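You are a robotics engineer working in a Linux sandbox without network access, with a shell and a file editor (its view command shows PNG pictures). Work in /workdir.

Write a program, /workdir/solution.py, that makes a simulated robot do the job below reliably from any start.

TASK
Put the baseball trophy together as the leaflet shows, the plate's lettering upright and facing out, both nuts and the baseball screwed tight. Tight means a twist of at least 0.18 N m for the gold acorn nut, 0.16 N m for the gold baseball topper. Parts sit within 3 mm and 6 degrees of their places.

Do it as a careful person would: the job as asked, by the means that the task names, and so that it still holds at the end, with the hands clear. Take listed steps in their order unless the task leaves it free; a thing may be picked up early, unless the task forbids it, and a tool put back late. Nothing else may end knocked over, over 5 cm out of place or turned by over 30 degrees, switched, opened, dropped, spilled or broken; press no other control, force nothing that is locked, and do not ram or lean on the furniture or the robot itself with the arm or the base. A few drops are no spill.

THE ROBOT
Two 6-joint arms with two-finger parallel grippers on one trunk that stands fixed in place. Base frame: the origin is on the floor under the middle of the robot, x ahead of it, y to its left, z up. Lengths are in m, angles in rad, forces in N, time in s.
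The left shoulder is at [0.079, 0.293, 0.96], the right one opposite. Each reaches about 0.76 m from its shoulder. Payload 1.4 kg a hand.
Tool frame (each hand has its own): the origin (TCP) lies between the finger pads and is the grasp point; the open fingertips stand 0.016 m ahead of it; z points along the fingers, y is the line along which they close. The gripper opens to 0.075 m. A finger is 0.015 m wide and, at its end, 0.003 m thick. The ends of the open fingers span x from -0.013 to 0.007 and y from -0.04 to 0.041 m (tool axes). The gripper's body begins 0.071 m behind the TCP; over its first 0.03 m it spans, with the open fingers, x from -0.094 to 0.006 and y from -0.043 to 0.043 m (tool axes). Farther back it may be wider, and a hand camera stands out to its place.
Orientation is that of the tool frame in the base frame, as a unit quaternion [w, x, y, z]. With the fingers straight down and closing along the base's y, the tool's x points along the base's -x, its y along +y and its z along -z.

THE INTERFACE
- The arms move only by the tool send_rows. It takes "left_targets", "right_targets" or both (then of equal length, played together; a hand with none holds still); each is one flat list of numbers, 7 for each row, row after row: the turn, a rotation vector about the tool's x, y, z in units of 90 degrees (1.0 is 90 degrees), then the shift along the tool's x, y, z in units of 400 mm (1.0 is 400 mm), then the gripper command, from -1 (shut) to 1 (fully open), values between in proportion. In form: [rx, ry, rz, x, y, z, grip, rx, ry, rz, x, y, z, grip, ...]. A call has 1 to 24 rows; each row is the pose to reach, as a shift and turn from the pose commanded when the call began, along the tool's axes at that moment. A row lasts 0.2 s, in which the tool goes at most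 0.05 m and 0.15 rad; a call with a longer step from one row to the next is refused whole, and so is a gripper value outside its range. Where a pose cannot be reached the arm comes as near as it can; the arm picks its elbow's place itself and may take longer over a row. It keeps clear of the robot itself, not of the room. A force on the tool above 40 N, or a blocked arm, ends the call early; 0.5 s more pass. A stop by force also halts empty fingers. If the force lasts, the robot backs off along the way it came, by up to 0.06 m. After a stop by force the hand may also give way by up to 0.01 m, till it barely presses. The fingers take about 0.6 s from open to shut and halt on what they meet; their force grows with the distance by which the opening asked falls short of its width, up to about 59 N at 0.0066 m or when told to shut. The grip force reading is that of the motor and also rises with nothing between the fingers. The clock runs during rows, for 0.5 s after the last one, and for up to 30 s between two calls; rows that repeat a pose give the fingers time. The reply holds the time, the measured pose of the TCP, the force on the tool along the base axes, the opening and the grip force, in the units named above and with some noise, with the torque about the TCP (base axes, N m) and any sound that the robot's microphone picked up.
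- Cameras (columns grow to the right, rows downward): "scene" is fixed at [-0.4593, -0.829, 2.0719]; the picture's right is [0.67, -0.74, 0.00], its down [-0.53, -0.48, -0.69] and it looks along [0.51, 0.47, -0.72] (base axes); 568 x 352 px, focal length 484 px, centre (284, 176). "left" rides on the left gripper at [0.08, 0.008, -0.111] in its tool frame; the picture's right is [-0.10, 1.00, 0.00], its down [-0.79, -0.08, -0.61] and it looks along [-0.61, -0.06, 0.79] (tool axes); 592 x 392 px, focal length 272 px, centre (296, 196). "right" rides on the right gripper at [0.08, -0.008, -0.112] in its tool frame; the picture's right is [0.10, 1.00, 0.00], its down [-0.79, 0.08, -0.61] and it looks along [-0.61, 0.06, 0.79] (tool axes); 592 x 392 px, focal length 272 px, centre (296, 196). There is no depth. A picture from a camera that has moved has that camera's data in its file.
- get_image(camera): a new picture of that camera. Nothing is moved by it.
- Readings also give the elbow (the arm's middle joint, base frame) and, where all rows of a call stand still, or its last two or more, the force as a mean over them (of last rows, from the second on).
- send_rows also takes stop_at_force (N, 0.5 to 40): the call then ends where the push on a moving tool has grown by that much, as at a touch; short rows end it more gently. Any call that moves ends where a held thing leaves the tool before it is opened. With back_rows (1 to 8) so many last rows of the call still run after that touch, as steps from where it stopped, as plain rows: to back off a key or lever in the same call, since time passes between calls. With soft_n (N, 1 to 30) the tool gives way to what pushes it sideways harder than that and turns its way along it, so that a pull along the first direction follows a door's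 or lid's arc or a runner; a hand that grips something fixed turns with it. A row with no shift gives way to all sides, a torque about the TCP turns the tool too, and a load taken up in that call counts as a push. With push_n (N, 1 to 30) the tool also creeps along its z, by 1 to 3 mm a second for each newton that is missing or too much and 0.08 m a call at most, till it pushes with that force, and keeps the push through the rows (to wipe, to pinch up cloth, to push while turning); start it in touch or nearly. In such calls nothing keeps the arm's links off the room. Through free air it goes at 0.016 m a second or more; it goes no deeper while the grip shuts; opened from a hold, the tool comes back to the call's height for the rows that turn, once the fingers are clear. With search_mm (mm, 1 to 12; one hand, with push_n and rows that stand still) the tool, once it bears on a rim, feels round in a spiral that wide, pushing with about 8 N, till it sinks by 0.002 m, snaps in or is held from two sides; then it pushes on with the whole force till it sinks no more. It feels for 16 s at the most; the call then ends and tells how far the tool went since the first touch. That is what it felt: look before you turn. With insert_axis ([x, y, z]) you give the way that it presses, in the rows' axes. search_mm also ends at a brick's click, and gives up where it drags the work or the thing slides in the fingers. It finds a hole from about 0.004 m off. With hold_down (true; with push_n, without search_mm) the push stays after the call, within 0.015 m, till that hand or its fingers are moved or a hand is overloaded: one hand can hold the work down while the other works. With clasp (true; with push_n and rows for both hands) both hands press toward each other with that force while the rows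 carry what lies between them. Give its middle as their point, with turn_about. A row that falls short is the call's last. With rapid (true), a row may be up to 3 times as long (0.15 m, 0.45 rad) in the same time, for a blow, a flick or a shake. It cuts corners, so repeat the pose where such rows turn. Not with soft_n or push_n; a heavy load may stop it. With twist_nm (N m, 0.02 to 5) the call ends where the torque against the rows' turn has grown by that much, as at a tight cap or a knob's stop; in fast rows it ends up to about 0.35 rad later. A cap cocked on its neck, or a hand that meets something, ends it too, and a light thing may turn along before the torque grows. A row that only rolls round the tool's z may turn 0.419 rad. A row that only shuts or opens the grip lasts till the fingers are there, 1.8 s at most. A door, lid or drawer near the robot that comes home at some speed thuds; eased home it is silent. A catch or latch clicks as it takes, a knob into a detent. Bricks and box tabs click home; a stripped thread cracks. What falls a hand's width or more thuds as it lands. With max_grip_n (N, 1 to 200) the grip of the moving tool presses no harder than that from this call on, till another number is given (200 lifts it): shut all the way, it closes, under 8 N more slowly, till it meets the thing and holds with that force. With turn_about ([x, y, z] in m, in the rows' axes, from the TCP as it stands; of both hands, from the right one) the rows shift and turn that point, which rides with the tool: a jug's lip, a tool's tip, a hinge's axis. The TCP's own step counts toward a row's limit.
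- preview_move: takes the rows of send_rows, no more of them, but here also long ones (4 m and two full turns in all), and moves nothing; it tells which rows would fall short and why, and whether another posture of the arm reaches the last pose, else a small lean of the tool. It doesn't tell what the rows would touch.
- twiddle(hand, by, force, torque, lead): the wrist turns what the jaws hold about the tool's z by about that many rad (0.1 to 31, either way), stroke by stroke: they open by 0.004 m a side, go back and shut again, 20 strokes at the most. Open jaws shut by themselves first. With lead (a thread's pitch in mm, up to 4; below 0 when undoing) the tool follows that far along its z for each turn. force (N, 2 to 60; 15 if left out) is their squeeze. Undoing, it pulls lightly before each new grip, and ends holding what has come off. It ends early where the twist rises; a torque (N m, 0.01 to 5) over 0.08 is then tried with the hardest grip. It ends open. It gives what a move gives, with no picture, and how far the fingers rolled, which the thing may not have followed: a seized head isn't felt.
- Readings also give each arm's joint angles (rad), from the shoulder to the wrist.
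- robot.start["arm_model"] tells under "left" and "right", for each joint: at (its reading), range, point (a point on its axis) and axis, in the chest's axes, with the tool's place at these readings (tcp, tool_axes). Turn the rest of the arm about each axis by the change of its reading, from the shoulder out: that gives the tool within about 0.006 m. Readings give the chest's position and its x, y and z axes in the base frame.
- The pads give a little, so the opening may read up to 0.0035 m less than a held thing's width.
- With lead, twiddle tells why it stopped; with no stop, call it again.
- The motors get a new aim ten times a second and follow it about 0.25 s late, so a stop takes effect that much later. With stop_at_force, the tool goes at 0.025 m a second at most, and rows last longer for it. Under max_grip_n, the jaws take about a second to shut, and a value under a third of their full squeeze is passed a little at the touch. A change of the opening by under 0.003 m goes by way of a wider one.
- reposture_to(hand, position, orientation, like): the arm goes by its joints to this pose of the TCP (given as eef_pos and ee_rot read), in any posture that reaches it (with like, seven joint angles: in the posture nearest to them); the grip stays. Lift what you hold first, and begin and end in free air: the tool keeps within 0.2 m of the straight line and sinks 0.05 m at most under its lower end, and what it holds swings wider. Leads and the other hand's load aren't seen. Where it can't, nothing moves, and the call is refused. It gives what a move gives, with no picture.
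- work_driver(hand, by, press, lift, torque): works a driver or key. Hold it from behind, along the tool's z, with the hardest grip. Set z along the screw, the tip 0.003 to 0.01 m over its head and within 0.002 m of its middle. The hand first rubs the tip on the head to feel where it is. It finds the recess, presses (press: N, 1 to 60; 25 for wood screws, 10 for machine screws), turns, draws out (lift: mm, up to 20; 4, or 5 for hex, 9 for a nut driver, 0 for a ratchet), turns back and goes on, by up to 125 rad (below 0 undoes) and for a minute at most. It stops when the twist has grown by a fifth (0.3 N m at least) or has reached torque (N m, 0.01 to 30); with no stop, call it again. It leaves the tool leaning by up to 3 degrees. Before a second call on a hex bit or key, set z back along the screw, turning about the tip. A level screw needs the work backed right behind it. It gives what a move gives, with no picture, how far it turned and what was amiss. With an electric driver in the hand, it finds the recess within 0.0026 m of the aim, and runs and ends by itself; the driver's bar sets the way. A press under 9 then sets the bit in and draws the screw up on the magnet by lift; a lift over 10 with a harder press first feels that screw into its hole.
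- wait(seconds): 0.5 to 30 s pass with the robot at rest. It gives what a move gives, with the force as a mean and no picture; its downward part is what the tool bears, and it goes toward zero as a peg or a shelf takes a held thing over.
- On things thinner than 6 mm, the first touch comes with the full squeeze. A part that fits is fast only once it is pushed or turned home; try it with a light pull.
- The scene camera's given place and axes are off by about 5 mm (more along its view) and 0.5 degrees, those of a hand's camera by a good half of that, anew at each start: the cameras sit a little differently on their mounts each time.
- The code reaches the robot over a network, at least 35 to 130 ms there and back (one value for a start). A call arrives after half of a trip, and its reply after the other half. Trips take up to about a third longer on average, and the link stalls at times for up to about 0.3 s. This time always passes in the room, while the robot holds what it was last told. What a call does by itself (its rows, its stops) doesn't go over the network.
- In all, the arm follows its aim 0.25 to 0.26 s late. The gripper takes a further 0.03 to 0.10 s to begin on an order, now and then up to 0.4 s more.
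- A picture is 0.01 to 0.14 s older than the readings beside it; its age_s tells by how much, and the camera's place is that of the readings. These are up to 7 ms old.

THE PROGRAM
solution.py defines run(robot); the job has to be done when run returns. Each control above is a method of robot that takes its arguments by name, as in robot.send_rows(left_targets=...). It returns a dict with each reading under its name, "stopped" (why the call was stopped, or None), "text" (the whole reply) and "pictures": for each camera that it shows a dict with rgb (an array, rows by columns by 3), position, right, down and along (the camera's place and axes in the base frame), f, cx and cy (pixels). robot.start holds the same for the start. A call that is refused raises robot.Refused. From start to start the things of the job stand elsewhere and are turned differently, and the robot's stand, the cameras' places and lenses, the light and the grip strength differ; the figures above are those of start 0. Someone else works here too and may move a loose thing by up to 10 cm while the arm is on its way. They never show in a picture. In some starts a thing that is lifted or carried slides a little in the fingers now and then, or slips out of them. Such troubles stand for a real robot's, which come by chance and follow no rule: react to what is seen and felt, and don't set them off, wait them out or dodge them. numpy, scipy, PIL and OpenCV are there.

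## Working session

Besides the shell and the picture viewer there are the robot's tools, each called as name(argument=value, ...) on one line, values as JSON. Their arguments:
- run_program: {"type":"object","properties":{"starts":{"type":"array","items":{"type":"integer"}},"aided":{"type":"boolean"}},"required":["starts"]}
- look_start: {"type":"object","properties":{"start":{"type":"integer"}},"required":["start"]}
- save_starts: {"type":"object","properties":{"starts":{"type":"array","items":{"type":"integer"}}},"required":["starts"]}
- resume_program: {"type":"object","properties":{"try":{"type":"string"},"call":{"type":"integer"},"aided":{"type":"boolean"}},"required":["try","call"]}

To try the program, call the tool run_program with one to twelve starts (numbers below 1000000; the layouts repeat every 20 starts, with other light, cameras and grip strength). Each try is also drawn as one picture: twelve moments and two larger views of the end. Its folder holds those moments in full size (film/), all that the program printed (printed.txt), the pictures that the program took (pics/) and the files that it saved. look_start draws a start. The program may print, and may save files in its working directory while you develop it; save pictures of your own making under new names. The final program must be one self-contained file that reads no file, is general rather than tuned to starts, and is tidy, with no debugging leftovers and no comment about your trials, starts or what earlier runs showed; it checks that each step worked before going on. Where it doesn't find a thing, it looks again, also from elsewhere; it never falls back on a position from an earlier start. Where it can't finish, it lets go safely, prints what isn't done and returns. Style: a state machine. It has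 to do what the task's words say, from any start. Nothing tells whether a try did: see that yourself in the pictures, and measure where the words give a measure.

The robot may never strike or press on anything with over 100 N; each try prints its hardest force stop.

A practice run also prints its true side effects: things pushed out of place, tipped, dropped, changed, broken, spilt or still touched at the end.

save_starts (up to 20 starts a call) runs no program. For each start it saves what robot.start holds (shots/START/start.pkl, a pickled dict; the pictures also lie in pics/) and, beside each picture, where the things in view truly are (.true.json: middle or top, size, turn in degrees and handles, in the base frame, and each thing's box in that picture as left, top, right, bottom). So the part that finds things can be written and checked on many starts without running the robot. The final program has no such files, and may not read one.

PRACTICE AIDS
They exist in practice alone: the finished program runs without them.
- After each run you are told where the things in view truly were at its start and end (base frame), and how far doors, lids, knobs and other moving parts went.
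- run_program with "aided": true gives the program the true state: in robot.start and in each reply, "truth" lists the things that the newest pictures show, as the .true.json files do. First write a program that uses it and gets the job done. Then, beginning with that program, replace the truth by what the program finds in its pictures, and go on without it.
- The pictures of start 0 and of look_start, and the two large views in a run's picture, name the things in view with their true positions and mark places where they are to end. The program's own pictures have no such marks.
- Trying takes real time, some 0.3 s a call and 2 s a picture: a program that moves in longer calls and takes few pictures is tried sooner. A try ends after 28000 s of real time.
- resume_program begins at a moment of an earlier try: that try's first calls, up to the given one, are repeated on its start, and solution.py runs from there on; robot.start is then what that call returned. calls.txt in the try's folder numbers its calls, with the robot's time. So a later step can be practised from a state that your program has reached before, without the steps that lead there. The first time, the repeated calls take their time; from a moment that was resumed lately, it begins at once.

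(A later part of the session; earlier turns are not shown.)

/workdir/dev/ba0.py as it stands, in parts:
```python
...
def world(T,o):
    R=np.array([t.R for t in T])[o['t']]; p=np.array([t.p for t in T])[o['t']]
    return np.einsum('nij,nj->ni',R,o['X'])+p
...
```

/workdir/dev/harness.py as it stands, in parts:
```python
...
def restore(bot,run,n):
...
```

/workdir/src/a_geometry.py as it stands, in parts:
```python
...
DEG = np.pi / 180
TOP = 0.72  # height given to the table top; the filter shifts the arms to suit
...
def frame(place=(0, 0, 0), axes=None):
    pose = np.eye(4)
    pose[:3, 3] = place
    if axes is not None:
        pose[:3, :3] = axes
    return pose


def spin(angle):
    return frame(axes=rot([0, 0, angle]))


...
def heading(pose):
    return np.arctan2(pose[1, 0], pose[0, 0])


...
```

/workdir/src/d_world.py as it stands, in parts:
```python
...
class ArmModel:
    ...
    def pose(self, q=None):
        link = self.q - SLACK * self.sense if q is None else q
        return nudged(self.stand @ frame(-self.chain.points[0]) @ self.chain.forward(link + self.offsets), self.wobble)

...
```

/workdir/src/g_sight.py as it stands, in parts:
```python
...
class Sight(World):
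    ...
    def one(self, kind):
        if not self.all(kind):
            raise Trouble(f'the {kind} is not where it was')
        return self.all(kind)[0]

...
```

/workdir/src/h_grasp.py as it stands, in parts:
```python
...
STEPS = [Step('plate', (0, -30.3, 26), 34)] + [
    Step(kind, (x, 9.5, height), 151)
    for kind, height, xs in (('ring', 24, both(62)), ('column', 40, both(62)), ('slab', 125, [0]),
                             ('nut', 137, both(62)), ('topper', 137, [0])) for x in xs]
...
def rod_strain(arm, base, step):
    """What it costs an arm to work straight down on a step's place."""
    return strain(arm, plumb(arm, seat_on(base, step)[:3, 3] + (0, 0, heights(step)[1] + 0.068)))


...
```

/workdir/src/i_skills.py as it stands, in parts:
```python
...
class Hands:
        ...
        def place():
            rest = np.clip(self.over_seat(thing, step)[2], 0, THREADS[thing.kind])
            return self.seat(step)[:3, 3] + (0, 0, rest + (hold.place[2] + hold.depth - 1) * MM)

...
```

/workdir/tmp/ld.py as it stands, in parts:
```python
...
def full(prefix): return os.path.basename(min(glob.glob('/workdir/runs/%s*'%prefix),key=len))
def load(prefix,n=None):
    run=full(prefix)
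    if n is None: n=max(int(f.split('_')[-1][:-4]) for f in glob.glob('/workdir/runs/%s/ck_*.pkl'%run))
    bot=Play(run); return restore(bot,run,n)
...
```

View /workdir/tmp/b.png

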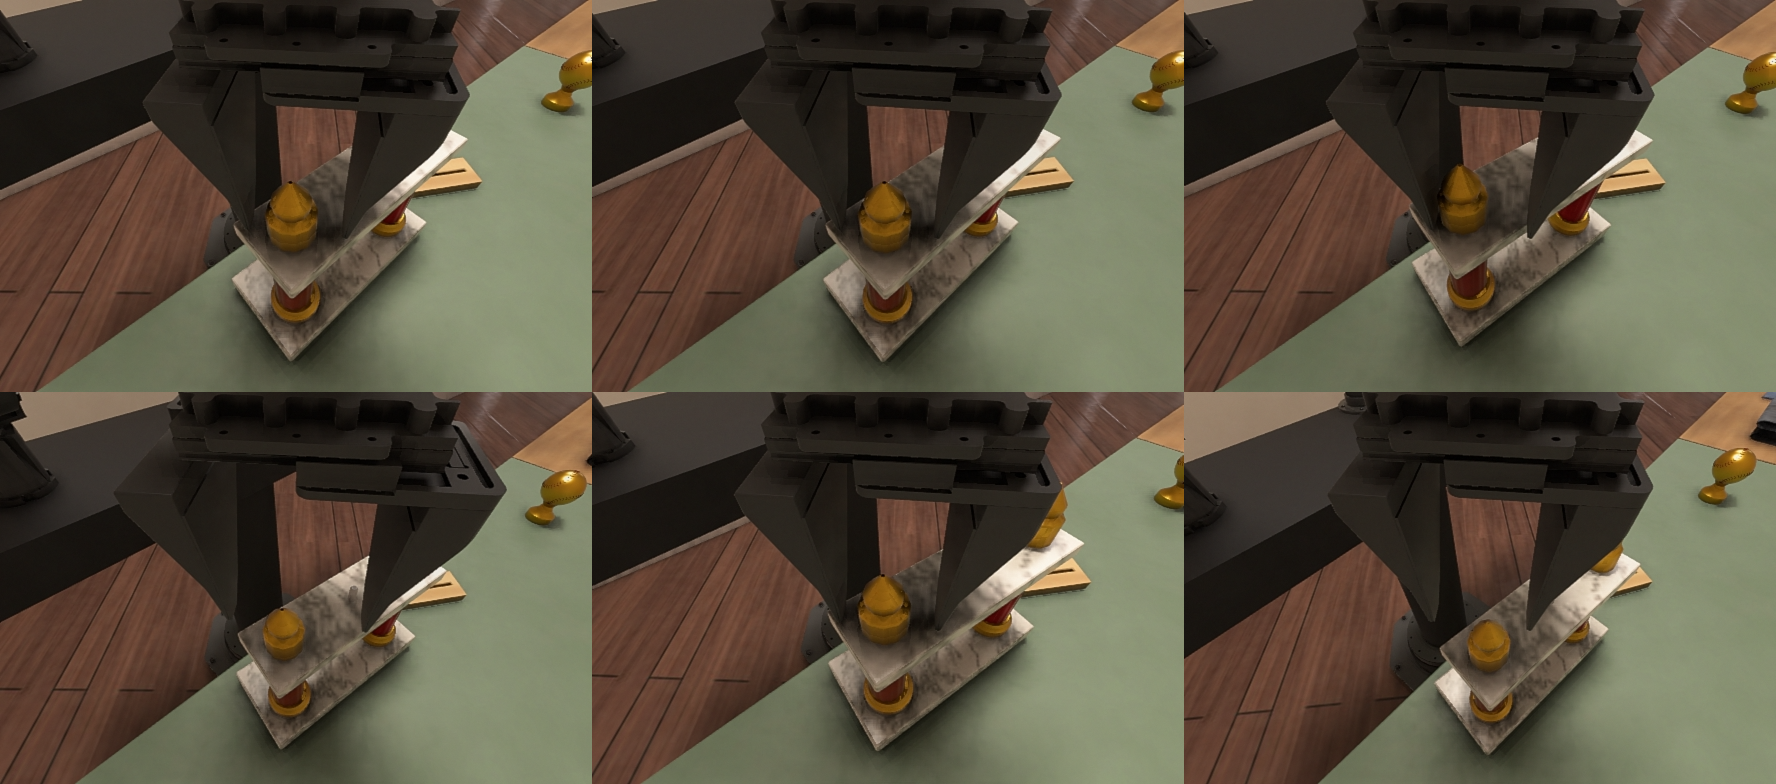

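run_program(starts=[112,113,114,115,116,117,118,119,120,121,122,123])

```text
start 112: the program ran to its end; ended at 1290 s after 609 calls; force stops 0; side effects: none; picture: runs/051_start112/film.png
truly, at the start (base frame, m): lettered plate middle [0.59, 0.043, 0.744], turned -54.0 degrees; gold foot ring middle [0.463, 0.019, 0.728], turned 30.0 degrees; red column middle [0.651, 0.088, 0.762], turned -66.0 degrees; gold foot ring middle [0.463, -0.334, 0.728], turned 73.0 degrees; red column middle [0.435, -0.473, 0.762], turned -31.0 degrees; marble top slab middle [0.394, -0.594, 0.733], turned -8.0 degrees; gold acorn nut middle [0.568, 0.217, 0.74], turned 109.0 degrees; gold acorn nut middle [0.363, -0.316, 0.74], turned -54.0 degrees; gold baseball topper middle [0.371, -0.086, 0.763], turned 12.0 degrees; folded grey jeans middle [0.55, 0.607, 0.76], turned -92.0 degrees; folded grey jeans middle [0.558, 0.608, 0.733], turned -95.0 degrees; marble trophy base middle [0.504, -0.162, 0.796], turned -93.0 degrees
truly, at the end (base frame, m): lettered plate middle [0.314, -0.163, 0.766], turned -94.0 degrees; gold foot ring middle [0.349, -0.227, 0.752], turned -112.0 degrees; red column middle [0.35, -0.228, 0.802], turned -143.0 degrees; gold foot ring middle [0.358, -0.103, 0.752], turned 85.0 degrees; red column middle [0.358, -0.103, 0.802], turned 11.0 degrees; marble top slab middle [0.354, -0.165, 0.858], turned 86.0 degrees; gold acorn nut middle [0.35, -0.227, 0.877], turned -81.0 degrees; gold acorn nut middle [0.359, -0.103, 0.877], turned -36.0 degrees; gold baseball topper middle [0.354, -0.165, 0.9], turned -7.0 degrees; folded grey jeans middle [0.55, 0.607, 0.76], turned -92.0 degrees
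Trouble: the nut is not where it should be
The trophy is together.

start 113: the program ran to its end; ended at 1425 s after 668 calls; force stops 0; side effects: none; picture: runs/051_start113/film.png
truly, at the start (base frame, m): lettered plate middle [0.43, 0.02, 0.744], turned -124.0 degrees; gold foot ring middle [0.554, 0.126, 0.728], turned 21.0 degrees; red column middle [0.736, 0.123, 0.762], turned 53.0 degrees; gold foot ring middle [0.561, -0.292, 0.728], turned 52.0 degrees; red column middle [0.358, -0.255, 0.762], turned 61.0 degrees; marble top slab middle [0.494, -0.359, 0.733], turned -58.0 degrees; gold acorn nut middle [0.513, 0.066, 0.74], turned -63.0 degrees; gold acorn nut middle [0.644, -0.325, 0.74], turned 10.0 degrees; gold baseball topper middle [0.486, 0.313, 0.763], turned 172.0 degrees; slotted block middle [0.43, 0.02, 0.726], turned -124.0 degrees; marble trophy base middle [0.575, -0.092, 0.796], turned -93.0 degrees
truly, at the end (base frame, m): lettered plate middle [0.345, -0.179, 0.766], turned -94.0 degrees; gold foot ring middle [0.389, -0.119, 0.752], turned -28.0 degrees; red column middle [0.388, -0.119, 0.802], turned 57.0 degrees; marble top slab middle [0.385, -0.182, 0.858], turned -94.0 degrees; gold acorn nut middle [0.389, -0.12, 0.877], turned -92.0 degrees; gold baseball topper middle [0.385, -0.182, 0.9], turned 93.0 degrees; marble trophy base middle [0.375, -0.181, 0.796], turned -94.0 degrees
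Trouble: the right arm was held up
The trophy is together.

start 114: the program ran to its end; ended at 1245 s after 580 calls; force stops 0; side effects: none; picture: runs/051_start114/film.png
truly, at the start (base frame, m): lettered plate middle [0.38, -0.01, 0.744], turned -125.0 degrees; gold foot ring middle [0.468, 0.027, 0.728], turned 58.0 degrees; red column middle [0.582, 0.138, 0.762], turned 50.0 degrees; gold foot ring middle [0.488, -0.342, 0.728], turned 34.0 degrees; red column middle [0.547, -0.401, 0.762], turned -170.0 degrees; marble top slab middle [0.385, -0.443, 0.733], turned -86.0 degrees; gold acorn nut middle [0.58, 0.024, 0.74], turned 67.0 degrees; gold acorn nut middle [0.574, -0.458, 0.74], turned 153.0 degrees; gold baseball topper middle [0.441, 0.284, 0.763], turned 88.0 degrees; slotted block middle [0.38, -0.01, 0.726], turned -125.0 degrees; marble trophy base middle [0.504, -0.162, 0.796], turned -93.0 degrees
truly, at the end (base frame, m): lettered plate middle [0.311, -0.182, 0.766], turned -93.0 degrees; gold foot ring middle [0.347, -0.246, 0.752], turned 100.0 degrees; red column middle [0.347, -0.246, 0.802], turned -45.0 degrees; gold foot ring middle [0.355, -0.122, 0.752], turned -30.0 degrees; red column middle [0.354, -0.122, 0.802], turned 142.0 degrees; marble top slab middle [0.351, -0.183, 0.858], turned -94.0 degrees; gold acorn nut middle [0.347, -0.246, 0.877], turned 10.0 degrees; gold acorn nut middle [0.355, -0.122, 0.877], turned 52.0 degrees; gold baseball topper middle [0.351, -0.183, 0.9], turned 25.0 degrees; folded grey jeans middle [0.55, 0.607, 0.76], turned -92.0 degrees; marble trophy base middle [0.341, -0.183, 0.796], turned -94.0 degrees
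The trophy is together.

start 115: the program ran to its end; ended at 1366 s after 667 calls; force stops 0; side effects: none; picture: runs/051_start115/film.png
truly, at the start (base frame, m): lettered plate middle [0.421, 0.002, 0.744], turned -62.0 degrees; gold foot ring middle [0.544, 0.002, 0.728], turned 17.0 degrees; red column middle [0.363, 0.086, 0.762], turned -25.0 degrees; gold foot ring middle [0.404, -0.28, 0.728], turned 32.0 degrees; red column middle [0.497, -0.526, 0.762], turned 23.0 degrees; marble top slab middle [0.363, -0.435, 0.733], turned 109.0 degrees; gold acorn nut middle [0.518, 0.255, 0.74], turned 21.0 degrees; gold acorn nut middle [0.45, -0.581, 0.74], turned -162.0 degrees; gold baseball topper middle [0.317, -0.023, 0.763], turned 115.0 degrees; marble trophy base middle [0.504, -0.162, 0.796], turned -93.0 degrees; slotted block middle [0.421, 0.002, 0.726], turned -62.0 degrees
truly, at the end (base frame, m): lettered plate middle [0.316, -0.162, 0.766], turned -93.0 degrees; gold foot ring middle [0.352, -0.225, 0.752], turned -31.0 degrees; red column middle [0.353, -0.225, 0.802], turned -146.0 degrees; gold foot ring middle [0.358, -0.102, 0.752], turned 57.0 degrees; red column middle [0.358, -0.101, 0.802], turned -1.0 degrees; marble top slab middle [0.356, -0.163, 0.858], turned 87.0 degrees; gold acorn nut middle [0.352, -0.225, 0.877], turned -74.0 degrees; gold acorn nut middle [0.359, -0.101, 0.877], turned -178.0 degrees; gold baseball topper middle [0.356, -0.163, 0.9], turned 50.0 degrees; folded grey jeans middle [0.55, 0.607, 0.76], turned -92.0 degrees; folded grey jeans middle [0.558, 0.608, 0.733], turned -95.0 degrees
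The trophy is together.

start 116: the program ran to its end; ended at 1341 s after 646 calls; force stops 0; side effects: none; picture: runs/051_start116/film.png
truly, at the start (base frame, m): lettered plate middle [0.286, -0.038, 0.744], turned -67.0 degrees; gold foot ring middle [0.383, 0.056, 0.728], turned 62.0 degrees; red column middle [0.5, -0.027, 0.762], turned 62.0 degrees; gold foot ring middle [0.46, -0.351, 0.728], turned 31.0 degrees; red column middle [0.331, -0.389, 0.762], turned -89.0 degrees; marble top slab middle [0.412, -0.507, 0.733], turned -95.0 degrees; gold acorn nut middle [0.554, 0.052, 0.74], turned 52.0 degrees; gold acorn nut middle [0.302, -0.296, 0.74], turned -144.0 degrees; gold baseball topper middle [0.498, 0.228, 0.763], turned -95.0 degrees; marble trophy base middle [0.433, -0.162, 0.796], turned -93.0 degrees; slotted block middle [0.286, -0.038, 0.726], turned -67.0 degrees; leaflet middle [0.713, -0.184, 0.853], turned -95.0 degrees
truly, at the end (base frame, m): lettered plate middle [0.343, -0.203, 0.766], turned -84.0 degrees; gold foot ring middle [0.389, -0.261, 0.752], turned 84.0 degrees; red column middle [0.389, -0.26, 0.802], turned 141.0 degrees; gold foot ring middle [0.376, -0.137, 0.752], turned 37.0 degrees; red column middle [0.377, -0.136, 0.802], turned -70.0 degrees; marble top slab middle [0.382, -0.198, 0.858], turned -84.0 degrees; gold acorn nut middle [0.389, -0.26, 0.877], turned -1.0 degrees; gold acorn nut middle [0.377, -0.137, 0.877], turned -90.0 degrees; gold baseball topper middle [0.382, -0.198, 0.9], turned -148.0 degrees; marble trophy base middle [0.373, -0.2, 0.796], turned -84.0 degrees
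The trophy is together.

start 117: the program ran to its end; ended at 1424 s after 706 calls; force stops 1, the hardest at 40 N; side effects: none; picture: runs/051_start117/film.png
truly, at the start (base frame, m): lettered plate middle [0.446, -0.048, 0.744], turned -63.0 degrees; gold foot ring middle [0.558, -0.02, 0.728], turned 47.0 degrees; red column middle [0.522, 0.107, 0.762], turned -49.0 degrees; gold foot ring middle [0.527, -0.403, 0.728], turned 62.0 degrees; red column middle [0.615, -0.46, 0.762], turned 98.0 degrees; marble top slab middle [0.416, -0.479, 0.733], turned 51.0 degrees; gold acorn nut middle [0.491, 0.052, 0.74], turned 115.0 degrees; gold acorn nut middle [0.709, -0.659, 0.74], turned 83.0 degrees; gold baseball topper middle [0.41, -0.182, 0.763], turned 134.0 degrees; slotted block middle [0.446, -0.048, 0.726], turned -63.0 degrees; marble trophy base middle [0.575, -0.233, 0.796], turned -93.0 degrees
truly, at the end (base frame, m): lettered plate middle [0.372, -0.243, 0.766], turned -93.0 degrees; gold foot ring middle [0.408, -0.307, 0.752], turned -2.0 degrees; red column middle [0.408, -0.308, 0.802], turned -82.0 degrees; gold foot ring middle [0.415, -0.183, 0.752], turned 11.0 degrees; red column middle [0.415, -0.184, 0.802], turned 109.0 degrees; marble top slab middle [0.411, -0.245, 0.858], turned 87.0 degrees; gold acorn nut middle [0.415, -0.183, 0.877], turned -59.0 degrees; gold acorn nut middle [0.408, -0.307, 0.877], turned 53.0 degrees; gold baseball topper middle [0.411, -0.245, 0.9], turned 116.0 degrees; marble trophy base middle [0.401, -0.245, 0.796], turned -93.0 degrees; folded grey jeans middle [0.621, 0.537, 0.76], turned -92.0 degrees
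Trouble: the nut is not where it should be
Trouble: the right arm was held up
The trophy is together.

start 118: the program ran to its end; ended at 1374 s after 642 calls; force stops 0; side effects: none; picture: runs/051_start118/film.png
truly, at the start (base frame, m): lettered plate middle [0.421, 0.109, 0.744], turned -104.0 degrees; gold foot ring middle [0.608, 0.022, 0.728], turned 16.0 degrees; red column middle [0.726, 0.16, 0.762], turned 92.0 degrees; gold foot ring middle [0.511, -0.301, 0.728], turned 64.0 degrees; red column middle [0.558, -0.353, 0.762], turned 150.0 degrees; marble top slab middle [0.398, -0.398, 0.733], turned -61.0 degrees; gold acorn nut middle [0.489, 0.181, 0.74], turned 143.0 degrees; gold acorn nut middle [0.596, -0.471, 0.74], turned 127.0 degrees; gold baseball topper middle [0.509, 0.286, 0.763], turned -45.0 degrees; folded grey jeans middle [0.586, 0.643, 0.76], turned -92.0 degrees
truly, at the end (base frame, m): lettered plate middle [0.313, -0.179, 0.766], turned -101.0 degrees; gold foot ring middle [0.34, -0.249, 0.752], turned -70.0 degrees; red column middle [0.34, -0.249, 0.802], turned 4.0 degrees; gold foot ring middle [0.364, -0.127, 0.752], turned -9.0 degrees; red column middle [0.364, -0.126, 0.802], turned -117.0 degrees; marble top slab middle [0.352, -0.187, 0.858], turned -101.0 degrees; gold acorn nut middle [0.34, -0.248, 0.877], turned 30.0 degrees; gold acorn nut middle [0.364, -0.127, 0.877], turned 123.0 degrees; gold baseball topper middle [0.352, -0.187, 0.9], turned -118.0 degrees; marble trophy base middle [0.343, -0.186, 0.796], turned -101.0 degrees
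The trophy is together.

start 119: the program ran to its end; ended at 1359 s after 632 calls; force stops 0; side effects: none; picture: runs/051_start119/film.png
truly, at the start (base frame, m): lettered plate middle [0.428, 0.035, 0.744], turned -111.0 degrees; gold foot ring middle [0.525, 0.085, 0.728], turned 28.0 degrees; red column middle [0.373, -0.11, 0.762], turned 147.0 degrees; gold foot ring middle [0.458, -0.289, 0.728], turned 49.0 degrees; red column middle [0.642, -0.384, 0.762], turned 17.0 degrees; marble top slab middle [0.573, -0.432, 0.733], turned -42.0 degrees; gold acorn nut middle [0.62, 0.078, 0.74], turned 96.0 degrees; gold acorn nut middle [0.457, -0.448, 0.74], turned 152.0 degrees; gold baseball topper middle [0.556, 0.167, 0.763], turned -32.0 degrees; slotted block middle [0.428, 0.035, 0.726], turned -111.0 degrees; marble trophy base middle [0.539, -0.127, 0.796], turned -93.0 degrees
truly, at the end (base frame, m): lettered plate middle [0.329, -0.16, 0.766], turned -95.0 degrees; gold foot ring middle [0.363, -0.224, 0.752], turned -7.0 degrees; red column middle [0.374, -0.1, 0.802], turned 115.0 degrees; gold foot ring middle [0.373, -0.101, 0.752], turned 58.0 degrees; red column middle [0.363, -0.224, 0.802], turned 11.0 degrees; marble top slab middle [0.368, -0.162, 0.858], turned 85.0 degrees; gold acorn nut middle [0.364, -0.224, 0.877], turned -74.0 degrees; gold acorn nut middle [0.374, -0.101, 0.877], turned 148.0 degrees; gold baseball topper middle [0.368, -0.162, 0.9], turned -97.0 degrees; folded grey jeans middle [0.586, 0.643, 0.76], turned -92.0 degrees
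Trouble: the right arm was held up
The trophy is together.

start 120: the program ran to its end; ended at 1571 s after 758 calls; force stops 0; side effects: none; picture: runs/051_start120/film.png
truly, at the start (base frame, m): lettered plate middle [0.498, 0.198, 0.744], turned -96.0 degrees; gold foot ring middle [0.58, 0.159, 0.728], turned 45.0 degrees; red column middle [0.378, 0.017, 0.762], turned 5.0 degrees; gold foot ring middle [0.64, -0.207, 0.728], turned 26.0 degrees; red column middle [0.399, -0.412, 0.762], turned 90.0 degrees; marble top slab middle [0.487, -0.272, 0.733], turned -62.0 degrees; gold acorn nut middle [0.55, 0.285, 0.74], turned -123.0 degrees; gold acorn nut middle [0.376, -0.19, 0.74], turned -166.0 degrees; gold baseball topper middle [0.665, 0.188, 0.763], turned -119.0 degrees; slotted block middle [0.498, 0.198, 0.726], turned -96.0 degrees; marble trophy base middle [0.575, -0.021, 0.796], turned -93.0 degrees
truly, at the end (base frame, m): lettered plate middle [0.356, -0.196, 0.766], turned -93.0 degrees; gold foot ring middle [0.392, -0.26, 0.752], turned -17.0 degrees; red column middle [0.393, -0.259, 0.802], turned -49.0 degrees; gold foot ring middle [0.399, -0.136, 0.752], turned 133.0 degrees; red column middle [0.399, -0.135, 0.802], turned 104.0 degrees; marble top slab middle [0.395, -0.198, 0.858], turned -93.0 degrees; gold acorn nut middle [0.393, -0.26, 0.877], turned -161.0 degrees; gold acorn nut middle [0.399, -0.136, 0.877], turned 152.0 degrees; gold baseball topper middle [0.395, -0.198, 0.9], turned 167.0 degrees; marble trophy base middle [0.386, -0.197, 0.796], turned -93.0 degrees
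Trouble: the ring is not where it should be
Trouble: the topper is not where it should be
The trophy is together.

start 121: the program ran to its end; ended at 1417 s after 685 calls; force stops 0; side effects: none; picture: runs/051_start121/film.png
truly, at the start (base frame, m): lettered plate middle [0.565, 0.189, 0.744], turned -100.0 degrees; gold foot ring middle [0.639, 0.144, 0.728], turned 49.0 degrees; red column middle [0.767, 0.2, 0.762], turned 161.0 degrees; gold foot ring middle [0.459, -0.218, 0.728], turned 74.0 degrees; red column middle [0.564, -0.294, 0.762], turned -96.0 degrees; marble top slab middle [0.485, -0.413, 0.733], turned 175.0 degrees; gold acorn nut middle [0.513, 0.3, 0.74], turned 53.0 degrees; gold acorn nut middle [0.668, -0.272, 0.74], turned -39.0 degrees; gold baseball topper middle [0.455, 0.112, 0.763], turned -143.0 degrees; slotted block middle [0.565, 0.189, 0.726], turned -100.0 degrees; marble trophy base middle [0.61, -0.056, 0.796], turned -93.0 degrees
truly, at the end (base frame, m): lettered plate middle [0.394, -0.196, 0.766], turned -94.0 degrees; gold foot ring middle [0.429, -0.26, 0.752], turned -24.0 degrees; red column middle [0.429, -0.261, 0.802], turned 97.0 degrees; gold foot ring middle [0.438, -0.137, 0.752], turned 40.0 degrees; red column middle [0.439, -0.136, 0.802], turned 170.0 degrees; marble top slab middle [0.434, -0.198, 0.858], turned -94.0 degrees; gold acorn nut middle [0.429, -0.26, 0.877], turned 6.0 degrees; gold acorn nut middle [0.438, -0.136, 0.877], turned -53.0 degrees; gold baseball topper middle [0.434, -0.198, 0.9], turned 168.0 degrees; marble trophy base middle [0.424, -0.198, 0.796], turned -94.0 degrees
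The trophy is together.

start 122: the program ran to its end; ended at 1108 s after 522 calls; force stops 0; side effects: none; picture: runs/051_start122/film.png
truly, at the start (base frame, m): lettered plate middle [0.395, 0.182, 0.744], turned -93.0 degrees; gold foot ring middle [0.55, 0.197, 0.728], turned 13.0 degrees; red column middle [0.609, 0.155, 0.762], turned 140.0 degrees; gold foot ring middle [0.544, -0.179, 0.728], turned 35.0 degrees; red column middle [0.411, -0.41, 0.762], turned 147.0 degrees; marble top slab middle [0.479, -0.308, 0.733], turned -47.0 degrees; gold acorn nut middle [0.41, 0.305, 0.74], turned -108.0 degrees; gold acorn nut middle [0.375, -0.146, 0.74], turned 104.0 degrees; gold baseball topper middle [0.418, 0.418, 0.763], turned -67.0 degrees; slotted block middle [0.395, 0.182, 0.726], turned -93.0 degrees; marble trophy base middle [0.504, -0.021, 0.796], turned -93.0 degrees
truly, at the end (base frame, m): lettered plate middle [0.323, 0.001, 0.766], turned -90.0 degrees; gold foot ring middle [0.363, 0.063, 0.752], turned -92.0 degrees; red column middle [0.362, 0.063, 0.802], turned 140.0 degrees; gold foot ring middle [0.363, -0.061, 0.752], turned -41.0 degrees; red column middle [0.362, -0.061, 0.802], turned 177.0 degrees; marble top slab middle [0.362, 0.001, 0.858], turned 90.0 degrees; gold acorn nut middle [0.363, 0.063, 0.877], turned -149.0 degrees; gold acorn nut middle [0.363, -0.061, 0.877], turned 165.0 degrees; gold baseball topper middle [0.418, 0.418, 0.763], turned -67.0 degrees; folded grey jeans middle [0.55, 0.749, 0.76], turned -92.0 degrees
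Trouble: the nut is not where it should be
Trouble: there is no site for the base
Trouble: there is no site for the base
Trouble: there is no site for the base
Trouble: there is no site for the base
Trouble: there is no site for the base
Trouble: there is no site for the base
Trouble: there is no site for the base
Not done: topper

start 123: the program ran to its end; ended at 1340 s after 645 calls; force stops 0; side effects: none; picture: runs/051_start123/film.png
truly, at the start (base frame, m): lettered plate middle [0.471, 0.112, 0.744], turned -85.0 degrees; gold foot ring middle [0.632, 0.106, 0.728], turned 60.0 degrees; red column middle [0.431, -0.005, 0.762], turned -175.0 degrees; gold foot ring middle [0.485, -0.258, 0.728], turned 58.0 degrees; red column middle [0.436, -0.311, 0.762], turned -30.0 degrees; marble top slab middle [0.532, -0.466, 0.733], turned 86.0 degrees; gold acorn nut middle [0.596, 0.228, 0.74], turned -159.0 degrees; gold acorn nut middle [0.383, -0.204, 0.74], turned 95.0 degrees; gold baseball topper middle [0.447, 0.243, 0.763], turned -135.0 degrees; slotted block middle [0.471, 0.112, 0.726], turned -85.0 degrees
truly, at the end (base frame, m): lettered plate middle [0.358, -0.148, 0.766], turned -102.0 degrees; gold foot ring middle [0.383, -0.218, 0.752], turned 88.0 degrees; red column middle [0.383, -0.217, 0.802], turned 172.0 degrees; gold foot ring middle [0.41, -0.096, 0.752], turned 60.0 degrees; red column middle [0.41, -0.096, 0.802], turned -47.0 degrees; marble top slab middle [0.397, -0.156, 0.858], turned 77.0 degrees; gold acorn nut middle [0.383, -0.218, 0.877], turned 27.0 degrees; gold acorn nut middle [0.41, -0.096, 0.877], turned 55.0 degrees; gold baseball topper middle [0.397, -0.156, 0.9], turned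 -177.0 degrees
The trophy is together.
```

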